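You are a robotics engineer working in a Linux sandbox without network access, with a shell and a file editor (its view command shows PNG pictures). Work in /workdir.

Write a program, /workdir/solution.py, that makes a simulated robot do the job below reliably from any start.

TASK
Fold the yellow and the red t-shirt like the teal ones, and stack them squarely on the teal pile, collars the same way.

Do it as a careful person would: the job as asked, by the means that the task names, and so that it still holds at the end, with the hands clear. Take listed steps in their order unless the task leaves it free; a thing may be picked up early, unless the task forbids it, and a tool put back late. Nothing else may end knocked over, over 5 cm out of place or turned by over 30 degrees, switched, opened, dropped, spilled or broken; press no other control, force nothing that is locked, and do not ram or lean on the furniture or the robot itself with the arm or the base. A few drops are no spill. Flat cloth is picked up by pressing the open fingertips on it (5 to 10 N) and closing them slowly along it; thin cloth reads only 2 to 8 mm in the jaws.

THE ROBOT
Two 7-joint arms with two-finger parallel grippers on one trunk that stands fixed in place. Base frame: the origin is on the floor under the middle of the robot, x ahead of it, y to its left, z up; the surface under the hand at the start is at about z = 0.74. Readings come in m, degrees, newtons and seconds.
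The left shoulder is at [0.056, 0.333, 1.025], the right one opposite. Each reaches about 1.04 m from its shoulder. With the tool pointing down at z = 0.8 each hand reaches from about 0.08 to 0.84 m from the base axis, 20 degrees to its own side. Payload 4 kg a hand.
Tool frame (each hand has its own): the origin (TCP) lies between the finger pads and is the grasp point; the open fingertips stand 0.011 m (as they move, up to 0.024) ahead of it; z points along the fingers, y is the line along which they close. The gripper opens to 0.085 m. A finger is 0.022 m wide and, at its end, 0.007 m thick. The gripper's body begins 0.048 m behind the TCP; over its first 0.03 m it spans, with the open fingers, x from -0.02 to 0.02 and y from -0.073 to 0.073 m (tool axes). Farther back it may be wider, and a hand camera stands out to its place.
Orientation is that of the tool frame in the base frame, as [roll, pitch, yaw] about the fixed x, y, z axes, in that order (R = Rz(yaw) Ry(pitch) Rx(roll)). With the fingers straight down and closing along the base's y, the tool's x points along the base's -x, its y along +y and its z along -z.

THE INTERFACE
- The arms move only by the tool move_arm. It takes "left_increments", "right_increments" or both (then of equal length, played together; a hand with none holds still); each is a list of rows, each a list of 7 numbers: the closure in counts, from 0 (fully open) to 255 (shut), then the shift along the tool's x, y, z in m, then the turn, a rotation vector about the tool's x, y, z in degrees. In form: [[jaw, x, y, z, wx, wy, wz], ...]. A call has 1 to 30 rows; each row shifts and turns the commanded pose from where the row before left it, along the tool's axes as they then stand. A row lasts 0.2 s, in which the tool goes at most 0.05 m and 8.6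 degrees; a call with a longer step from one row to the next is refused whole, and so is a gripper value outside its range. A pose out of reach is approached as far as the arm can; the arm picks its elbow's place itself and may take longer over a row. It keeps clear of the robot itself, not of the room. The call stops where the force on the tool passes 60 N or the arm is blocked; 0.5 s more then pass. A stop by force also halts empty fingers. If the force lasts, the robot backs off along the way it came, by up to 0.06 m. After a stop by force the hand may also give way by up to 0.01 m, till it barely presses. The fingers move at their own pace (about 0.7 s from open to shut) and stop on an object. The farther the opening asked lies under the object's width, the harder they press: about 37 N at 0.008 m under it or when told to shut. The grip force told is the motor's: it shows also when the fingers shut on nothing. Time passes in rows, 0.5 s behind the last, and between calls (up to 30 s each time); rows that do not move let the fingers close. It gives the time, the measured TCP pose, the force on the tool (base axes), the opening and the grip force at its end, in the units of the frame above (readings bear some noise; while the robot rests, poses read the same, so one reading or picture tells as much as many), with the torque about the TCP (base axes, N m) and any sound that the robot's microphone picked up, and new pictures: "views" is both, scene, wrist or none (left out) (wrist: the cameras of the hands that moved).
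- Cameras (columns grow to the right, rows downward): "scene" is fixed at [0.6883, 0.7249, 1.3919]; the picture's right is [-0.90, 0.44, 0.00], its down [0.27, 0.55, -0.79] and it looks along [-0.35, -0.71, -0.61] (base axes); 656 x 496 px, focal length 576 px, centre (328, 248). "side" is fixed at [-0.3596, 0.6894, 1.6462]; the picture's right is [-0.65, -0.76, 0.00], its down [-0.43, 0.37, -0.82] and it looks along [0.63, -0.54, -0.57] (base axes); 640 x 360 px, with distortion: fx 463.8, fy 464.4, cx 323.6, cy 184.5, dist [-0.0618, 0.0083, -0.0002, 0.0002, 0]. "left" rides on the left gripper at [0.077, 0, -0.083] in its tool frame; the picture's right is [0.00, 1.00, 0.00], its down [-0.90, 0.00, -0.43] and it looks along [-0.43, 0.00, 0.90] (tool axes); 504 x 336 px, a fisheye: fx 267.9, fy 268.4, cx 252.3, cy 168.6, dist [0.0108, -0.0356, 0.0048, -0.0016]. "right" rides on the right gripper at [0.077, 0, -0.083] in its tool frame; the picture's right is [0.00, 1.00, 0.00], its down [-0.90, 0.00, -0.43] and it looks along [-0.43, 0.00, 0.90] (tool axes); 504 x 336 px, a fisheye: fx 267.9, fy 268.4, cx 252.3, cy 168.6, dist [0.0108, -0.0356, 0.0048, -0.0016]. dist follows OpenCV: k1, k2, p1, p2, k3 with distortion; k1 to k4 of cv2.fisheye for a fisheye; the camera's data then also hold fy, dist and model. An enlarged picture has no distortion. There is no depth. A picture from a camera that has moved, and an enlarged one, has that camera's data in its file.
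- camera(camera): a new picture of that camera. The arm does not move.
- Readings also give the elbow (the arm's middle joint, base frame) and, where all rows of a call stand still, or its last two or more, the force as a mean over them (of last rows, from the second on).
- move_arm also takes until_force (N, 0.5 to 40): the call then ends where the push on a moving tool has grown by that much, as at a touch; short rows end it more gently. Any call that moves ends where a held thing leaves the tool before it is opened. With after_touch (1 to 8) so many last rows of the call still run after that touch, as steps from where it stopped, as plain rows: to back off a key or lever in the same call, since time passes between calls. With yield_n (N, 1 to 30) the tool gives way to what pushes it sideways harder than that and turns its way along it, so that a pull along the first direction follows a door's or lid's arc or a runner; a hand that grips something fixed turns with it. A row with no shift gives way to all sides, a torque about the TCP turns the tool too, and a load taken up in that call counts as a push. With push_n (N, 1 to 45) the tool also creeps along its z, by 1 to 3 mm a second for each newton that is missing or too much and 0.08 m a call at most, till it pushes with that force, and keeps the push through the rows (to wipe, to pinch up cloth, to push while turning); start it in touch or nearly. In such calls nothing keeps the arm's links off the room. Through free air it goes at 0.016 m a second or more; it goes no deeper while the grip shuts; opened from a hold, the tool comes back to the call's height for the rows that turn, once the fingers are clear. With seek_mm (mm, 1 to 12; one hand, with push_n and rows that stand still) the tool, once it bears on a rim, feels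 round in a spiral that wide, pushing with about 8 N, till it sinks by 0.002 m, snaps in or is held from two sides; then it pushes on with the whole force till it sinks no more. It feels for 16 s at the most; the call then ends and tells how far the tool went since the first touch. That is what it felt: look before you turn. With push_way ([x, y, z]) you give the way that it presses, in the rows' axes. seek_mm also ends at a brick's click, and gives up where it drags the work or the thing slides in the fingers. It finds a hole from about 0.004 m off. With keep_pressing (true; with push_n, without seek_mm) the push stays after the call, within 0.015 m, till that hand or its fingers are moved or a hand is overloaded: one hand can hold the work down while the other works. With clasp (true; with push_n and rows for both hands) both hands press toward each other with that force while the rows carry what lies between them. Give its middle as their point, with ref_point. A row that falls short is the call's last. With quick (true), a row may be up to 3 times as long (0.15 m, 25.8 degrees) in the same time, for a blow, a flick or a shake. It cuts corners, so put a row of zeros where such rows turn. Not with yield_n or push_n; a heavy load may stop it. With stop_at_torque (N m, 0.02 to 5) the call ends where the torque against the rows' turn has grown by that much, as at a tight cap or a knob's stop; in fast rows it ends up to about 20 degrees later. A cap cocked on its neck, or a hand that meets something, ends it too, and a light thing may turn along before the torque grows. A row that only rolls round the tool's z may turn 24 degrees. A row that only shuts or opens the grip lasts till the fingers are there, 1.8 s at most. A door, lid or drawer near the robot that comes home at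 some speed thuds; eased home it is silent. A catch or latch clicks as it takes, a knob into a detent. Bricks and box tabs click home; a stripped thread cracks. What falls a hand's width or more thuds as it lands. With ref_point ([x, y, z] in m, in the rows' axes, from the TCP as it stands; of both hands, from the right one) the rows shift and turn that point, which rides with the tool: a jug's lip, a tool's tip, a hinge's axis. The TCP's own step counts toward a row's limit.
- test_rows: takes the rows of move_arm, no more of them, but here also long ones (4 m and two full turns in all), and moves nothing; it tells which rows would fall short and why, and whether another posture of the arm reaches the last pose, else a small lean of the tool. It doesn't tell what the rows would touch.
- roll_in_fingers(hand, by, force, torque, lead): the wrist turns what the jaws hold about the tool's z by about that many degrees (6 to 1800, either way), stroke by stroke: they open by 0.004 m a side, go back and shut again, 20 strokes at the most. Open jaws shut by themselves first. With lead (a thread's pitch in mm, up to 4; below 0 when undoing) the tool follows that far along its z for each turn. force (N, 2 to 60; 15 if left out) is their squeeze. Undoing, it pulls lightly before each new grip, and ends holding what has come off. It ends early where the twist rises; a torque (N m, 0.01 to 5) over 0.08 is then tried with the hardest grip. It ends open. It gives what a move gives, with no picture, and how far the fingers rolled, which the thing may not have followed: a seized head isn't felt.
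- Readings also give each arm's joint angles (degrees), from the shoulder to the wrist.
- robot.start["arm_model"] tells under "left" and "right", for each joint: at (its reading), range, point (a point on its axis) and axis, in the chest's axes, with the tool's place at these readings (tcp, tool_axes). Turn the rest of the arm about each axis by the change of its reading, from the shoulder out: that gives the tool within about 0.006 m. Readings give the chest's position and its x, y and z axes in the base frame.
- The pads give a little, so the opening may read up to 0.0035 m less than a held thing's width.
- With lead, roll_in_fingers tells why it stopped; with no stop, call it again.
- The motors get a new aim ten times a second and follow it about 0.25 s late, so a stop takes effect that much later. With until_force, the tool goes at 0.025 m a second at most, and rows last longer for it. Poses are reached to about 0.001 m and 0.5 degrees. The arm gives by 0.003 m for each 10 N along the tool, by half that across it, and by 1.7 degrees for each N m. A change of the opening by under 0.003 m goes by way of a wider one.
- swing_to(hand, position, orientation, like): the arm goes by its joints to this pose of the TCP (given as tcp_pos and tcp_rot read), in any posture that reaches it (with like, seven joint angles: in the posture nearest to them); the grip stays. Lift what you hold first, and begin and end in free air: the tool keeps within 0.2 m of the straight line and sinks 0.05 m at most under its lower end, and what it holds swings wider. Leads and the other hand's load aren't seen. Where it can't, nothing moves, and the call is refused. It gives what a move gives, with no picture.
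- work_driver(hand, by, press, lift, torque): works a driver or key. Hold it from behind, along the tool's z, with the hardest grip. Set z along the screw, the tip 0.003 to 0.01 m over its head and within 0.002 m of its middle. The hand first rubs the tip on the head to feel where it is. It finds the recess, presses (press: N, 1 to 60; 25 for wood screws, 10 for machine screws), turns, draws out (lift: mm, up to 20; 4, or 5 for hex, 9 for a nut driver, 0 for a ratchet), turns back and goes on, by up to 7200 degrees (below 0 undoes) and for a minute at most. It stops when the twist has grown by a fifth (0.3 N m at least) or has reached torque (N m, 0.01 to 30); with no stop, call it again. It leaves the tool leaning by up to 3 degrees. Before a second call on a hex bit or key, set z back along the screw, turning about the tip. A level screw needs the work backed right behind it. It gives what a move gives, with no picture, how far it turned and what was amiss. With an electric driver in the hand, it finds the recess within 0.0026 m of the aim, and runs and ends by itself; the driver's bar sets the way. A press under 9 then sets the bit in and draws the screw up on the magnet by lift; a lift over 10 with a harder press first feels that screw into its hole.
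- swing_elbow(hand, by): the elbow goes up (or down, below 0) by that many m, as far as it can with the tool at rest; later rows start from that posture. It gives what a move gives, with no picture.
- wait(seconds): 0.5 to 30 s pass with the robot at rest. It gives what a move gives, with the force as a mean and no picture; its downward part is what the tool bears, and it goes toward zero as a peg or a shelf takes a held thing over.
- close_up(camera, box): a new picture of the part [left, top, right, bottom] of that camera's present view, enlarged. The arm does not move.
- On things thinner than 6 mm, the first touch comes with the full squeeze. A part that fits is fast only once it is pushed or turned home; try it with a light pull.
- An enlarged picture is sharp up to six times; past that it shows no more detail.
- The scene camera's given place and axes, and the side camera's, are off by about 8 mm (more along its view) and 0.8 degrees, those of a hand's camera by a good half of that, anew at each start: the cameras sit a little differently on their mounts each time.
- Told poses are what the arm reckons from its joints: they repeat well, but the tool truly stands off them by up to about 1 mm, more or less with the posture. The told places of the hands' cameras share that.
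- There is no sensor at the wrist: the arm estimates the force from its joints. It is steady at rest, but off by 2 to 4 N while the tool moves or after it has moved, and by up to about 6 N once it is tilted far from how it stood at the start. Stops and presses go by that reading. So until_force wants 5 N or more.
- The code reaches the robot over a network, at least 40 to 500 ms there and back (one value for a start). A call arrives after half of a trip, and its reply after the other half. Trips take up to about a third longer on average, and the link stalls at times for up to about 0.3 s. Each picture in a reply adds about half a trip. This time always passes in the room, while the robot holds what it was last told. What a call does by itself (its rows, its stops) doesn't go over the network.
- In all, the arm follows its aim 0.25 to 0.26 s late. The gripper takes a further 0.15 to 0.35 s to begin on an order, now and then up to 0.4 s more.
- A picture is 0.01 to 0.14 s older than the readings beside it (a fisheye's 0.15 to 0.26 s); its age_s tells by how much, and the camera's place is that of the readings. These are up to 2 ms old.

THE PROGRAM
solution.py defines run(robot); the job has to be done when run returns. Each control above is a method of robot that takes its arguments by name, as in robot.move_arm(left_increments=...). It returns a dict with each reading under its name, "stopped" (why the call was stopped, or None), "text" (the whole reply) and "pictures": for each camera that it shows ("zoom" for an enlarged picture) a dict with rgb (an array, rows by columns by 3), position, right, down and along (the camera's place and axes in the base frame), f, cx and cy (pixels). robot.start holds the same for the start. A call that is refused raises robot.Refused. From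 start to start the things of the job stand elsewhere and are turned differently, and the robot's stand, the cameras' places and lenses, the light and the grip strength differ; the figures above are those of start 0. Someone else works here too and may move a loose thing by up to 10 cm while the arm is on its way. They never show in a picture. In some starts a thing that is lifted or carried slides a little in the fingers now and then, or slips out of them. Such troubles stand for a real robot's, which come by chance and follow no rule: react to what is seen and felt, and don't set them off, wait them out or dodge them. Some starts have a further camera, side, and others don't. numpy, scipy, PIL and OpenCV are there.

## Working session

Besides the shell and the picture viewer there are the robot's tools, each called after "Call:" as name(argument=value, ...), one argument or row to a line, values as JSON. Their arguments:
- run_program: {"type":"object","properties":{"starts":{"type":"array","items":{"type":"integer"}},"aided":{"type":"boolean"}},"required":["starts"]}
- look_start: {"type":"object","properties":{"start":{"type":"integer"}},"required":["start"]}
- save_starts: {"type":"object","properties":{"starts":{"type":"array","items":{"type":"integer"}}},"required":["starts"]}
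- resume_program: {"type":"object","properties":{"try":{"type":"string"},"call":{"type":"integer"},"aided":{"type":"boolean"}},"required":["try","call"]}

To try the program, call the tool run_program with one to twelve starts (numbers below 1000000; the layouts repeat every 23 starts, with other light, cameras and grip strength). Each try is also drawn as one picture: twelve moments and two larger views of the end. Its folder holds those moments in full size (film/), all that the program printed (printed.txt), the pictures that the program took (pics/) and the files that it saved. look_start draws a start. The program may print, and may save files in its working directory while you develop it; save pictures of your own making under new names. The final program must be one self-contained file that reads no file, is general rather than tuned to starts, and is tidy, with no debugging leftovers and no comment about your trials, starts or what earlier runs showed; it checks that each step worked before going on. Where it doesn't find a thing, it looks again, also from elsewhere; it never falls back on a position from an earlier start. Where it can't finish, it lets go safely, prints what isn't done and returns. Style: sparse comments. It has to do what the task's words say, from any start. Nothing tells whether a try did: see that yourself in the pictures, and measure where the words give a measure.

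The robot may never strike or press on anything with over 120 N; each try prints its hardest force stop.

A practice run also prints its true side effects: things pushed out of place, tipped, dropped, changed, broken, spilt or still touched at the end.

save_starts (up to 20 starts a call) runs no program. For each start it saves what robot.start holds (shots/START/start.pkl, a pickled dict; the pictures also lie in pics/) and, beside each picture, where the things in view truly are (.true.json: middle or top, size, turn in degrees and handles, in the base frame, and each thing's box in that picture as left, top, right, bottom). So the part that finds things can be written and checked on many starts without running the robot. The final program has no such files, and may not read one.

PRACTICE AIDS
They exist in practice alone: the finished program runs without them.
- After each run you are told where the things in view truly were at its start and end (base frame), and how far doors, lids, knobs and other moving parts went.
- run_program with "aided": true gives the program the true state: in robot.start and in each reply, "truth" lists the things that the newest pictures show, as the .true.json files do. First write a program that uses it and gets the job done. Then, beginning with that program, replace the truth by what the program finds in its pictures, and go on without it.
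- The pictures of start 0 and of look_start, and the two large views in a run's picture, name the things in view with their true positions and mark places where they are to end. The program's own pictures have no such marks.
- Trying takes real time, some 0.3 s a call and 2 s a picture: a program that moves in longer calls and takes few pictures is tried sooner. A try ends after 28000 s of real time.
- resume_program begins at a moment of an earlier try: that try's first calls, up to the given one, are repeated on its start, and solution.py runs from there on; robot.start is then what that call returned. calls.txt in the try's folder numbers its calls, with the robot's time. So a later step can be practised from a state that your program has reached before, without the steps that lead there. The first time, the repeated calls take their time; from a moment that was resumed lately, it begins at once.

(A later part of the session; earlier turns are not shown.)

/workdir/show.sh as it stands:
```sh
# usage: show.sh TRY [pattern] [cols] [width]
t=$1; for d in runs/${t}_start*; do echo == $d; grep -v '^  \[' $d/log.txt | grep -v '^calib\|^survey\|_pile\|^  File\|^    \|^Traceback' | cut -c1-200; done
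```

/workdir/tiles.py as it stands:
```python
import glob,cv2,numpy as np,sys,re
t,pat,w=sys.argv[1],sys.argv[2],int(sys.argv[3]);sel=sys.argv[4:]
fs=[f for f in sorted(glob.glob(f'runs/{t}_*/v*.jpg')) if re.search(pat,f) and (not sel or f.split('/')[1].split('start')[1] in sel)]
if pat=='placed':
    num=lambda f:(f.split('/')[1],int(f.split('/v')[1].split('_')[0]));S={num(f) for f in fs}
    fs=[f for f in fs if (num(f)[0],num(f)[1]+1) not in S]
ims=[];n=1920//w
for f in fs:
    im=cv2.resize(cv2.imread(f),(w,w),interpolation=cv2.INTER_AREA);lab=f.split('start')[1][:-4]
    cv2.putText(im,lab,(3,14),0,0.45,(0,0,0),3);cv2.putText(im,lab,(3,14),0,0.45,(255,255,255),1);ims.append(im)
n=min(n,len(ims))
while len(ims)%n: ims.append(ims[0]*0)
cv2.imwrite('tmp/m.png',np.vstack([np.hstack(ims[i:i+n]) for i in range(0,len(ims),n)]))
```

Call:
run_program(
  starts=[43,38,41,33,25,24,26,30,31,36],
  aided=true,
)

```text
start 43: the program ran to its end; ended at 1713 s after 547 calls; force stops 0; side effects: none; picture: runs/030_start43/film.png
truly, at the start (base frame, m): yellow t-shirt middle [0.564, 0.045, 0.766], its own corners (two of the hem, then the upper outer ends) [[0.579, 0.033, 0.741], [0.562, 0.098, 0.741], [0.551, 0.139, 0.745], [0.607, -0.044, 0.741]], the middle of its top edge [0.595, 0.155, 0.741], 24% lying open; red t-shirt middle [0.675, -0.637, 0.766], its own corners (two of the hem, then the upper outer ends) [[0.693, -0.633, 0.741], [0.634, -0.602, 0.741], [0.597, -0.583, 0.745], [0.77, -0.664, 0.741]], the middle of its top edge [0.614, -0.539, 0.741], 24% lying open; folded teal t-shirt middle [0.385, -0.635, 0.771], turned -89.0 degrees; folded teal t-shirt middle [0.395, -0.63, 0.75], turned -91.0 degrees
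truly, at the end (base frame, m): yellow t-shirt middle [0.365, -0.628, 0.795], its own corners (two of the hem, then the upper outer ends) [[0.48, -0.621, 0.783], [0.446, -0.663, 0.783], [0.396, -0.577, 0.797], [0.408, -0.594, 0.792]], the middle of its top edge [0.48, -0.621, 0.789], 26% lying open; red t-shirt middle [0.675, -0.637, 0.766], its own corners (two of the hem, then the upper outer ends) [[0.693, -0.633, 0.741], [0.634, -0.602, 0.741], [0.597, -0.583, 0.745], [0.77, -0.664, 0.741]], the middle of its top edge [0.614, -0.539, 0.741], 24% lying open
The red t-shirt is not neatly on the pile: it is not folded.

start 38: the program ran to its end; ended at 1451 s after 445 calls; force stops 0; side effects: none; picture: runs/030_start38/film.png
truly, at the start (base frame, m): yellow t-shirt middle [0.492, -0.038, 0.766], its own corners (two of the hem, then the upper outer ends) [[0.509, -0.048, 0.741], [0.485, 0.015, 0.741], [0.469, 0.054, 0.745], [0.545, -0.121, 0.741]], the middle of its top edge [0.511, 0.075, 0.741], 24% lying open; red t-shirt middle [0.71, -0.703, 0.766], its own corners (two of the hem, then the upper outer ends) [[0.727, -0.694, 0.741], [0.661, -0.68, 0.741], [0.62, -0.672, 0.745], [0.809, -0.704, 0.741]], the middle of its top edge [0.625, -0.625, 0.741], 24% lying open; folded teal t-shirt middle [0.385, -0.735, 0.771], turned -89.0 degrees; folded teal t-shirt middle [0.395, -0.731, 0.75], turned -91.0 degrees
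truly, at the end (base frame, m): yellow t-shirt middle [0.578, -0.061, 0.747], its own corners (two of the hem, then the upper outer ends) [[0.534, 0.153, 0.75], [0.6, 0.144, 0.763], [0.613, -0.175, 0.752], [0.612, -0.173, 0.765]], the middle of its top edge [0.566, -0.252, 0.742], 56% lying open; red t-shirt middle [0.71, -0.703, 0.766], its own corners (two of the hem, then the upper outer ends) [[0.727, -0.694, 0.741], [0.661, -0.68, 0.741], [0.62, -0.672, 0.745], [0.809, -0.704, 0.741]], the middle of its top edge [0.625, -0.625, 0.741], 24% lying open
The yellow t-shirt is not neatly on the pile: the sides are folded askew.
The red t-shirt is not neatly on the pile: it is not folded.

start 41: the program ran to its end; ended at 1572 s after 530 calls; force stops 0; side effects: none; picture: runs/030_start41/film.png
truly, at the start (base frame, m): yellow t-shirt middle [0.662, 0.359, 0.766], its own corners (two of the hem, then the upper outer ends) [[0.68, 0.357, 0.741], [0.631, 0.403, 0.741], [0.6, 0.431, 0.745], [0.746, 0.307, 0.741]], the middle of its top edge [0.628, 0.469, 0.741], 24% lying open; red t-shirt middle [0.806, -0.37, 0.766], its own corners (two of the hem, then the upper outer ends) [[0.824, -0.368, 0.741], [0.768, -0.332, 0.741], [0.733, -0.309, 0.745], [0.898, -0.406, 0.741]], the middle of its top edge [0.754, -0.267, 0.741], 24% lying open; folded teal t-shirt middle [0.485, -0.335, 0.771], turned -89.0 degrees; folded teal t-shirt middle [0.495, -0.331, 0.75], turned -91.0 degrees
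truly, at the end (base frame, m): yellow t-shirt middle [0.458, -0.33, 0.793], its own corners (two of the hem, then the upper outer ends) [[0.537, -0.279, 0.783], [0.562, -0.369, 0.785], [0.485, -0.291, 0.8], [0.49, -0.268, 0.794]], the middle of its top edge [0.575, -0.339, 0.783], 27% lying open; red t-shirt middle [0.475, -0.329, 0.814], its own corners (two of the hem, then the upper outer ends) [[0.569, -0.318, 0.79], [0.575, -0.386, 0.798], [0.522, -0.297, 0.825], [0.514, -0.272, 0.829]], the middle of its top edge [0.581, -0.344, 0.787], 26% lying open

start 33: the program ran to its end; ended at 1457 s after 523 calls; force stops 0; side effects: none; picture: runs/030_start33/film.png
truly, at the start (base frame, m): yellow t-shirt middle [0.609, 0.334, 0.766], its own corners (two of the hem, then the upper outer ends) [[0.628, 0.33, 0.741], [0.586, 0.382, 0.741], [0.56, 0.415, 0.745], [0.685, 0.27, 0.741]], the middle of its top edge [0.593, 0.448, 0.741], 24% lying open; red t-shirt middle [0.746, -0.377, 0.766], its own corners (two of the hem, then the upper outer ends) [[0.765, -0.374, 0.741], [0.707, -0.342, 0.741], [0.669, -0.322, 0.745], [0.841, -0.406, 0.741]], the middle of its top edge [0.687, -0.278, 0.741], 24% lying open; folded teal t-shirt middle [0.435, -0.385, 0.771], turned -89.0 degrees; folded teal t-shirt middle [0.445, -0.381, 0.75], turned -91.0 degrees
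truly, at the end (base frame, m): yellow t-shirt middle [0.423, -0.374, 0.792], its own corners (two of the hem, then the upper outer ends) [[0.523, -0.332, 0.786], [0.522, -0.421, 0.786], [0.457, -0.331, 0.8], [0.487, -0.331, 0.793]], the middle of its top edge [0.536, -0.395, 0.783], 28% lying open; red t-shirt middle [0.422, -0.386, 0.813], its own corners (two of the hem, then the upper outer ends) [[0.516, -0.363, 0.8], [0.508, -0.431, 0.805], [0.467, -0.44, 0.81], [0.466, -0.429, 0.818]], the middle of its top edge [0.528, -0.392, 0.79], 26% lying open

start 25: the program ran to its end; ended at 948 s after 320 calls; force stops 0; side effects: none; picture: runs/030_start25/film.png
truly, at the start (base frame, m): yellow t-shirt middle [0.634, 0.244, 0.766], its own corners (two of the hem, then the upper outer ends) [[0.653, 0.242, 0.741], [0.605, 0.288, 0.741], [0.574, 0.317, 0.745], [0.717, 0.19, 0.741]], the middle of its top edge [0.603, 0.354, 0.741], 24% lying open; red t-shirt middle [0.797, -0.461, 0.766], its own corners (two of the hem, then the upper outer ends) [[0.816, -0.467, 0.741], [0.778, -0.412, 0.741], [0.754, -0.377, 0.745], [0.868, -0.53, 0.741]], the middle of its top edge [0.79, -0.347, 0.741], 24% lying open; folded teal t-shirt middle [0.485, -0.484, 0.771], turned -89.0 degrees; folded teal t-shirt middle [0.495, -0.48, 0.75], turned -91.0 degrees
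truly, at the end (base frame, m): yellow t-shirt middle [0.461, -0.485, 0.792], its own corners (two of the hem, then the upper outer ends) [[0.568, -0.436, 0.784], [0.553, -0.542, 0.785], [0.495, -0.551, 0.793], [0.493, -0.517, 0.798]], the middle of its top edge [0.583, -0.497, 0.783], 28% lying open; red t-shirt middle [0.48, -0.48, 0.812], its own corners (two of the hem, then the upper outer ends) [[0.577, -0.432, 0.797], [0.569, -0.506, 0.791], [0.522, -0.536, 0.809], [0.514, -0.51, 0.821]], the middle of its top edge [0.587, -0.478, 0.784], 26% lying open

start 24: the program ran to its end; ended at 1816 s after 612 calls; force stops 0; side effects: none; picture: runs/030_start24/film.png
truly, at the start (base frame, m): yellow t-shirt middle [0.526, 0.305, 0.766], its own corners (two of the hem, then the upper outer ends) [[0.541, 0.293, 0.741], [0.525, 0.358, 0.741], [0.515, 0.399, 0.745], [0.568, 0.215, 0.741]], the middle of its top edge [0.559, 0.415, 0.741], 24% lying open; red t-shirt middle [0.749, -0.368, 0.766], its own corners (two of the hem, then the upper outer ends) [[0.766, -0.359, 0.741], [0.7, -0.347, 0.741], [0.658, -0.34, 0.745], [0.848, -0.365, 0.741]], the middle of its top edge [0.661, -0.293, 0.741], 24% lying open; folded teal t-shirt middle [0.435, -0.385, 0.771], turned -89.0 degrees; folded teal t-shirt middle [0.445, -0.38, 0.75], turned -91.0 degrees
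truly, at the end (base frame, m): yellow t-shirt middle [0.42, -0.386, 0.794], its own corners (two of the hem, then the upper outer ends) [[0.527, -0.347, 0.787], [0.51, -0.413, 0.792], [0.479, -0.438, 0.8], [0.457, -0.414, 0.801]], the middle of its top edge [0.535, -0.382, 0.783], 27% lying open; red t-shirt middle [0.749, -0.368, 0.766], its own corners (two of the hem, then the upper outer ends) [[0.766, -0.359, 0.741], [0.7, -0.347, 0.741], [0.658, -0.34, 0.745], [0.848, -0.365, 0.741]], the middle of its top edge [0.661, -0.293, 0.741], 24% lying open
The red t-shirt is not neatly on the pile: it is not folded.

start 26: the program ran to its end; ended at 1742 s after 570 calls; force stops 0; side effects: none; picture: runs/030_start26/film.png
truly, at the start (base frame, m): yellow t-shirt middle [0.482, 0.319, 0.766], its own corners (two of the hem, then the upper outer ends) [[0.497, 0.307, 0.741], [0.481, 0.372, 0.741], [0.471, 0.413, 0.745], [0.525, 0.229, 0.741]], the middle of its top edge [0.515, 0.429, 0.741], 24% lying open; red t-shirt middle [0.756, -0.397, 0.766], its own corners (two of the hem, then the upper outer ends) [[0.775, -0.398, 0.741], [0.725, -0.354, 0.741], [0.693, -0.326, 0.745], [0.841, -0.447, 0.741]], the middle of its top edge [0.72, -0.288, 0.741], 24% lying open; folded teal t-shirt middle [0.435, -0.385, 0.771], turned -89.0 degrees; folded teal t-shirt middle [0.445, -0.381, 0.75], turned -91.0 degrees
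truly, at the end (base frame, m): yellow t-shirt middle [0.426, -0.381, 0.794], its own corners (two of the hem, then the upper outer ends) [[0.511, -0.355, 0.783], [0.504, -0.433, 0.783], [0.462, -0.366, 0.793], [0.496, -0.315, 0.802]], the middle of its top edge [0.551, -0.394, 0.783], 29% lying open; red t-shirt middle [0.756, -0.397, 0.766], its own corners (two of the hem, then the upper outer ends) [[0.775, -0.398, 0.741], [0.725, -0.354, 0.741], [0.693, -0.326, 0.745], [0.841, -0.447, 0.741]], the middle of its top edge [0.72, -0.288, 0.741], 24% lying open
The red t-shirt is not neatly on the pile: it is not folded.

start 30: the program ran to its end; ended at 1233 s after 422 calls; force stops 0; side effects: none; picture: runs/030_start30/film.png
truly, at the start (base frame, m): yellow t-shirt middle [0.394, 0.291, 0.766], its own corners (two of the hem, then the upper outer ends) [[0.413, 0.287, 0.741], [0.371, 0.339, 0.741], [0.344, 0.372, 0.745], [0.47, 0.228, 0.741]], the middle of its top edge [0.378, 0.405, 0.741], 24% lying open; red t-shirt middle [0.64, -0.368, 0.766], its own corners (two of the hem, then the upper outer ends) [[0.658, -0.362, 0.741], [0.595, -0.34, 0.741], [0.555, -0.327, 0.745], [0.738, -0.381, 0.741]], the middle of its top edge [0.565, -0.281, 0.741], 24% lying open; folded teal t-shirt middle [0.335, -0.385, 0.771], turned -89.0 degrees
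truly, at the end (base frame, m): yellow t-shirt middle [0.313, -0.375, 0.792], its own corners (two of the hem, then the upper outer ends) [[0.407, -0.378, 0.784], [0.418, -0.437, 0.783], [0.314, -0.35, 0.797], [0.372, -0.323, 0.797]], the middle of its top edge [0.429, -0.375, 0.783], 27% lying open; red t-shirt middle [0.324, -0.371, 0.813], its own corners (two of the hem, then the upper outer ends) [[0.432, -0.357, 0.796], [0.435, -0.4, 0.801], [0.349, -0.327, 0.82], [0.347, -0.304, 0.821]], the middle of its top edge [0.429, -0.364, 0.806], 26% lying open

start 31: the program ran to its end; ended at 987 s after 347 calls; force stops 0; side effects: none; picture: runs/030_start31/film.png
truly, at the start (base frame, m): yellow t-shirt middle [0.464, 0.407, 0.766], its own corners (two of the hem, then the upper outer ends) [[0.483, 0.406, 0.741], [0.432, 0.449, 0.741], [0.399, 0.475, 0.745], [0.551, 0.36, 0.741]], the middle of its top edge [0.424, 0.514, 0.741], 24% lying open; red t-shirt middle [0.694, -0.265, 0.766], its own corners (two of the hem, then the upper outer ends) [[0.713, -0.262, 0.741], [0.656, -0.227, 0.741], [0.619, -0.206, 0.745], [0.787, -0.298, 0.741]], the middle of its top edge [0.64, -0.163, 0.741], 24% lying open; folded teal t-shirt middle [0.385, -0.335, 0.771], turned -89.0 degrees; folded teal t-shirt middle [0.395, -0.33, 0.75], turned -91.0 degrees
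truly, at the end (base frame, m): yellow t-shirt middle [0.368, -0.33, 0.792], its own corners (two of the hem, then the upper outer ends) [[0.468, -0.315, 0.783], [0.453, -0.385, 0.784], [0.364, -0.309, 0.789], [0.434, -0.258, 0.797]], the middle of its top edge [0.49, -0.341, 0.783], 27% lying open; red t-shirt middle [0.388, -0.33, 0.812], its own corners (two of the hem, then the upper outer ends) [[0.482, -0.3, 0.797], [0.487, -0.382, 0.796], [0.387, -0.32, 0.813], [0.457, -0.282, 0.816]], the middle of its top edge [0.497, -0.353, 0.788], 27% lying open

start 36: the program ran to its end; ended at 1500 s after 479 calls; force stops 0; side effects: none; picture: runs/030_start36/film.png
truly, at the start (base frame, m): yellow t-shirt middle [0.515, 0.29, 0.766], its own corners (two of the hem, then the upper outer ends) [[0.534, 0.29, 0.741], [0.483, 0.333, 0.741], [0.451, 0.36, 0.745], [0.602, 0.242, 0.741]], the middle of its top edge [0.477, 0.399, 0.741], 24% lying open; red t-shirt middle [0.628, -0.321, 0.766], its own corners (two of the hem, then the upper outer ends) [[0.647, -0.322, 0.741], [0.599, -0.276, 0.741], [0.568, -0.247, 0.745], [0.712, -0.374, 0.741]], the middle of its top edge [0.597, -0.21, 0.741], 24% lying open; folded teal t-shirt middle [0.335, -0.385, 0.771], turned -89.0 degrees; folded teal t-shirt middle [0.345, -0.381, 0.75], turned -91.0 degrees
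truly, at the end (base frame, m): yellow t-shirt middle [0.463, 0.03, 0.747], its own corners (two of the hem, then the upper outer ends) [[0.327, 0.242, 0.744], [0.536, 0.21, 0.742], [0.661, -0.029, 0.741], [0.36, -0.093, 0.751]], the middle of its top edge [0.478, -0.159, 0.743], 80% lying open; red t-shirt middle [0.628, -0.321, 0.766], its own corners (two of the hem, then the upper outer ends) [[0.647, -0.322, 0.741], [0.599, -0.276, 0.741], [0.568, -0.247, 0.745], [0.712, -0.374, 0.741]], the middle of its top edge [0.598, -0.211, 0.741], 24% lying open; folded teal t-shirt middle [0.335, -0.385, 0.771], turned -89.0 degrees; folded teal t-shirt middle [0.345, -0.381, 0.75], turned -91.0 degrees
The yellow t-shirt is not neatly on the pile: it does not come to lie flat.
The red t-shirt is not neatly on the pile: it is not folded.
```

```bash
cd /workdir && sh show.sh 030 | grep "==\|MISHAP\|placed\|takeoff \|Error\|LEANT\|UPSET\|^push" | sed 's/ pile \[.*//;s/SHOW //' | cut -c1-220; python3 tiles.py 030 placed 274
```

```text
== runs/030_start24
v12_placed yellow call 149 size [0.217, 0.182, 0.005] off [-0.015, 0.001, -0.017, 0.008] turn -1.673 collar [0.201, 0.004]
v13_placed yellow call 171 size [0.227, 0.181, 0.007] off [-0.025, 0.0, -0.016, 0.006] turn -4.195 collar [0.209, 0.004]
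MISHAP! its edges are off the pile's
v15_takeoff yellow call 184 top 0.818
takeoff 0.003
MISHAP the cloth is not in the fingers
MISHAP! it does not come to lie flat
v50_placed yellow call 589 size [0.224, 0.184, 0.005] off [-0.004, 0.0, 0.0, 0.008] turn 0.904 collar [0.212, -0.002]
v51_placed yellow call 611 size [0.228, 0.185, 0.004] off [-0.008, -0.001, 0.001, 0.007] turn 1.386 collar [0.216, -0.004]
== runs/030_start25
v11_placed yellow call 136 size [0.225, 0.189, 0.006] off [-0.01, -0.008, -0.005, 0.01] turn -1.313 collar [0.213, -0.01]
v12_placed yellow call 157 size [0.231, 0.187, 0.005] off [-0.015, -0.007, -0.003, 0.008] turn -2.277 collar [0.215, -0.008]
v25_placed yellow call 280 size [0.231, 0.187, 0.005] off [-0.015, -0.007, -0.003, 0.007] turn -2.079 collar [0.215, -0.008]
v27_placed red call 298 size [0.216, 0.186, 0.008] off [0.003, 0.0, -0.003, 0.016] turn 0.383 collar [0.218, -0.002]
v28_placed red call 319 size [0.218, 0.184, 0.009] off [0.001, -0.001, -0.001, 0.015] turn -0.273 collar [0.218, -0.004]
== runs/030_start26
MISHAP! the sides are folded askew
MISHAP! the sides are folded askew
v47_placed yellow call 545 size [0.231, 0.189, 0.008] off [0.001, -0.009, 0.01, 0.011] turn -1.497 collar [0.219, 0.006]
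v48_placed yellow call 567 size [0.238, 0.189, 0.006] off [-0.004, -0.007, 0.01, 0.011] turn -1.846 collar [0.222, 0.004]
== runs/030_start30
v13_placed yellow call 161 size [0.216, 0.179, 0.006] off [-0.005, 0.006, -0.011, 0.012] turn -1.039 collar [0.198, 0.012]
v14_placed yellow call 183 size [0.223, 0.179, 0.006] off [-0.012, 0.006, -0.008, 0.012] turn -0.47 collar [0.203, 0.01]
v33_placed yellow call 381 size [0.223, 0.179, 0.005] off [-0.012, 0.005, -0.008, 0.011] turn -0.344 collar [0.203, 0.01]
v35_placed red call 398 size [0.217, 0.179, 0.006] off [0.002, 0.01, -0.0, 0.017] turn 2.5 collar [0.203, 0.01]
v36_placed red call 420 size [0.218, 0.179, 0.006] off [-0.001, 0.011, -0.001, 0.018] turn 1.628 collar [0.204, 0.006]
== runs/030_start31
v15_placed yellow call 185 size [0.224, 0.185, 0.007] off [-0.003, -0.003, 0.002, 0.009] turn 1.724 collar [0.214, -0.002]
v16_placed yellow call 207 size [0.226, 0.185, 0.006] off [-0.007, -0.003, 0.0, 0.009] turn 1.059 collar [0.216, -0.004]
v27_placed yellow call 306 size [0.226, 0.186, 0.006] off [-0.007, -0.003, 0.0, 0.009] turn 1.182 collar [0.216, -0.004]
v29_placed red call 323 size [0.218, 0.19, 0.005] off [0.012, -0.009, 0.009, 0.006] turn -0.651 collar [0.212, -0.012]
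v30_placed red call 345 size [0.219, 0.188, 0.005] off [0.011, -0.008, 0.009, 0.006] turn -0.917 collar [0.213, -0.014]
== runs/030_start33
v14_placed yellow call 173 size [0.221, 0.188, 0.007] off [-0.004, -0.008, 0.001, 0.01] turn -3.952 collar [0.217, -0.012]
v15_placed yellow call 195 size [0.227, 0.188, 0.006] off [-0.007, -0.006, 0.003, 0.009] turn -3.269 collar [0.219, -0.012]
v26_placed yellow call 297 size [0.227, 0.187, 0.006] off [-0.006, -0.008, 0.004, 0.009] turn -3.996 collar [0.219, -0.012]
v28_placed red call 314 size [0.225, 0.194, 0.013] off [0.011, -0.017, 0.018, 0.012] turn -5.752 collar [0.215, -0.006]
MISHAP! its size is off
v30_takeoff red call 327 top 0.838
takeoff 0.003
MISHAP the cloth is not in the fingers
v45_placed yellow call 482 size [0.228, 0.187, 0.007] off [-0.006, -0.007, 0.003, 0.01] turn -3.896 collar [0.218, -0.012]
v47_placed red call 499 size [0.218, 0.18, 0.007] off [-0.004, -0.006, -0.005, -0.0] turn -3.805 collar [0.23, -0.02]
v48_placed red call 521 size [0.221, 0.18, 0.006] off [-0.009, -0.007, -0.003, -0.003] turn -3.704 collar [0.227, 0.002]
== runs/030_start36
v12_placed yellow call 151 size [0.225, 0.198, 0.007] off [0.003, -0.013, 0.008, 0.013] turn -1.055 collar [0.213, -0.01]
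v13_placed yellow call 173 size [0.23, 0.197, 0.007] off [0.0, -0.014, 0.011, 0.013] turn -2.262 collar [0.214, -0.01]
MISHAP! its size is off
v15_takeoff yellow call 186 top 0.817
takeoff 0.007
MISHAP! it does not come to lie flat
== runs/030_start38
MISHAP stopped in row 13 (left hand): the held thing left the tool; the commanded pose is now the measured one
MISHAP the arm fell short
v19_placed yellow call 221 size [0.223, 0.208, 0.01] off [-0.004, -0.02, -0.002, 0.016] turn -0.224 collar [0.217, -0.002]
MISHAP! its size is off
v21_takeoff yellow call 232 top 0.825
takeoff 0.003
v32_placed yellow call 340 size [0.234, 0.202, 0.011] off [-0.004, -0.017, 0.007, 0.015] turn -2.152 collar [0.216, 0.018]
MISHAP! its size is off
v34_takeoff yellow call 351 top 0.818
takeoff 0.006
MISHAP! the sides are folded askew
== runs/030_start41
v15_placed yellow call 187 size [0.216, 0.181, 0.007] off [-0.012, -0.002, -0.011, 0.008] turn 0.845 collar [0.21, -0.01]
v16_placed yellow call 209 size [0.224, 0.182, 0.008] off [-0.02, -0.003, -0.01, 0.008] turn 1.115 collar [0.214, -0.012]
MISHAP the cloth is not in the fingers
MISHAP the cloth is not in the fingers
v39_placed yellow call 486 size [0.224, 0.181, 0.008] off [-0.019, -0.002, -0.009, 0.008] turn 1.069 collar [0.216, -0.012]
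v41_placed red call 503 size [0.206, 0.174, 0.012] off [0.003, -0.013, -0.008, 0.003] turn -5.739 collar [0.212, 0.004]
v42_placed red call 525 size [0.212, 0.175, 0.012] off [-0.001, -0.013, -0.007, 0.003] turn -5.411 collar [0.212, 0.004]
== runs/030_start43
v13_placed yellow call 154 size [0.221, 0.18, 0.011] off [-0.015, -0.001, -0.009, 0.008] turn 5.962 collar [0.199, 0.006]
v14_placed yellow call 175 size [0.225, 0.18, 0.01] off [-0.019, -0.001, -0.009, 0.007] turn 6.496 collar [0.203, 0.002]
MISHAP! it lies askew
v16_takeoff yellow call 186 top 0.822
takeoff 0.003
v30_placed yellow call 330 size [0.213, 0.208, 0.009] off [-0.023, -0.015, -0.008, 0.021] turn 12.931 collar [0.203, -0.016]
MISHAP! its size is off, its edges are off the pile's, it lies askew
v32_takeoff yellow call 341 top 0.821
takeoff 0.006
v48_placed yellow call 509 size [0.222, 0.176, 0.007] off [-0.007, 0.001, -0.002, 0.004] turn -2.081 collar [0.208, 0.004]
v49_placed yellow call 530 size [0.226, 0.178, 0.006] off [-0.01, 0.001, -0.001, 0.005] turn -1.992 collar [0.21, 0.004]
push [0.38, -0.398] [3.0, 1.1, 2.4] [([0.361, -0.495, 0.795], None), ([0.675, -0.637, 0.766], None), ([0.38, -0.495, 0.771], 0), ([0.393, -0.496, 0.75], 0), ([0.744, -0.07, 0.551], 0)]
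push [0.38, -0.442] [3.7, 0.8, 2.2] [([0.361, -0.539, 0.795], None), ([0.675, -0.637, 0.766], None), ([0.381, -0.539, 0.771], 0), ([0.393, -0.541, 0.75], 0), ([0.744, -0.07, 0.551], 0)]
push [0.38, -0.486] [3.8, 1.3, 2.4] [([0.363, -0.583, 0.795], None), ([0.675, -0.637, 0.766], None), ([0.383, -0.582, 0.771], 0), ([0.395, -0.585, 0.75], 0), ([0.744, -0.07, 0.551], 0)]
push [0.38, -0.53] [4.4, 0.7, 1.9] [([0.365, -0.628, 0.795], None), ([0.675, -0.637, 0.766], None), ([0.384, -0.627, 0.771], 0), ([0.396, -0.629, 0.75], 0), ([0.744, -0.07, 0.551], 0)]
```

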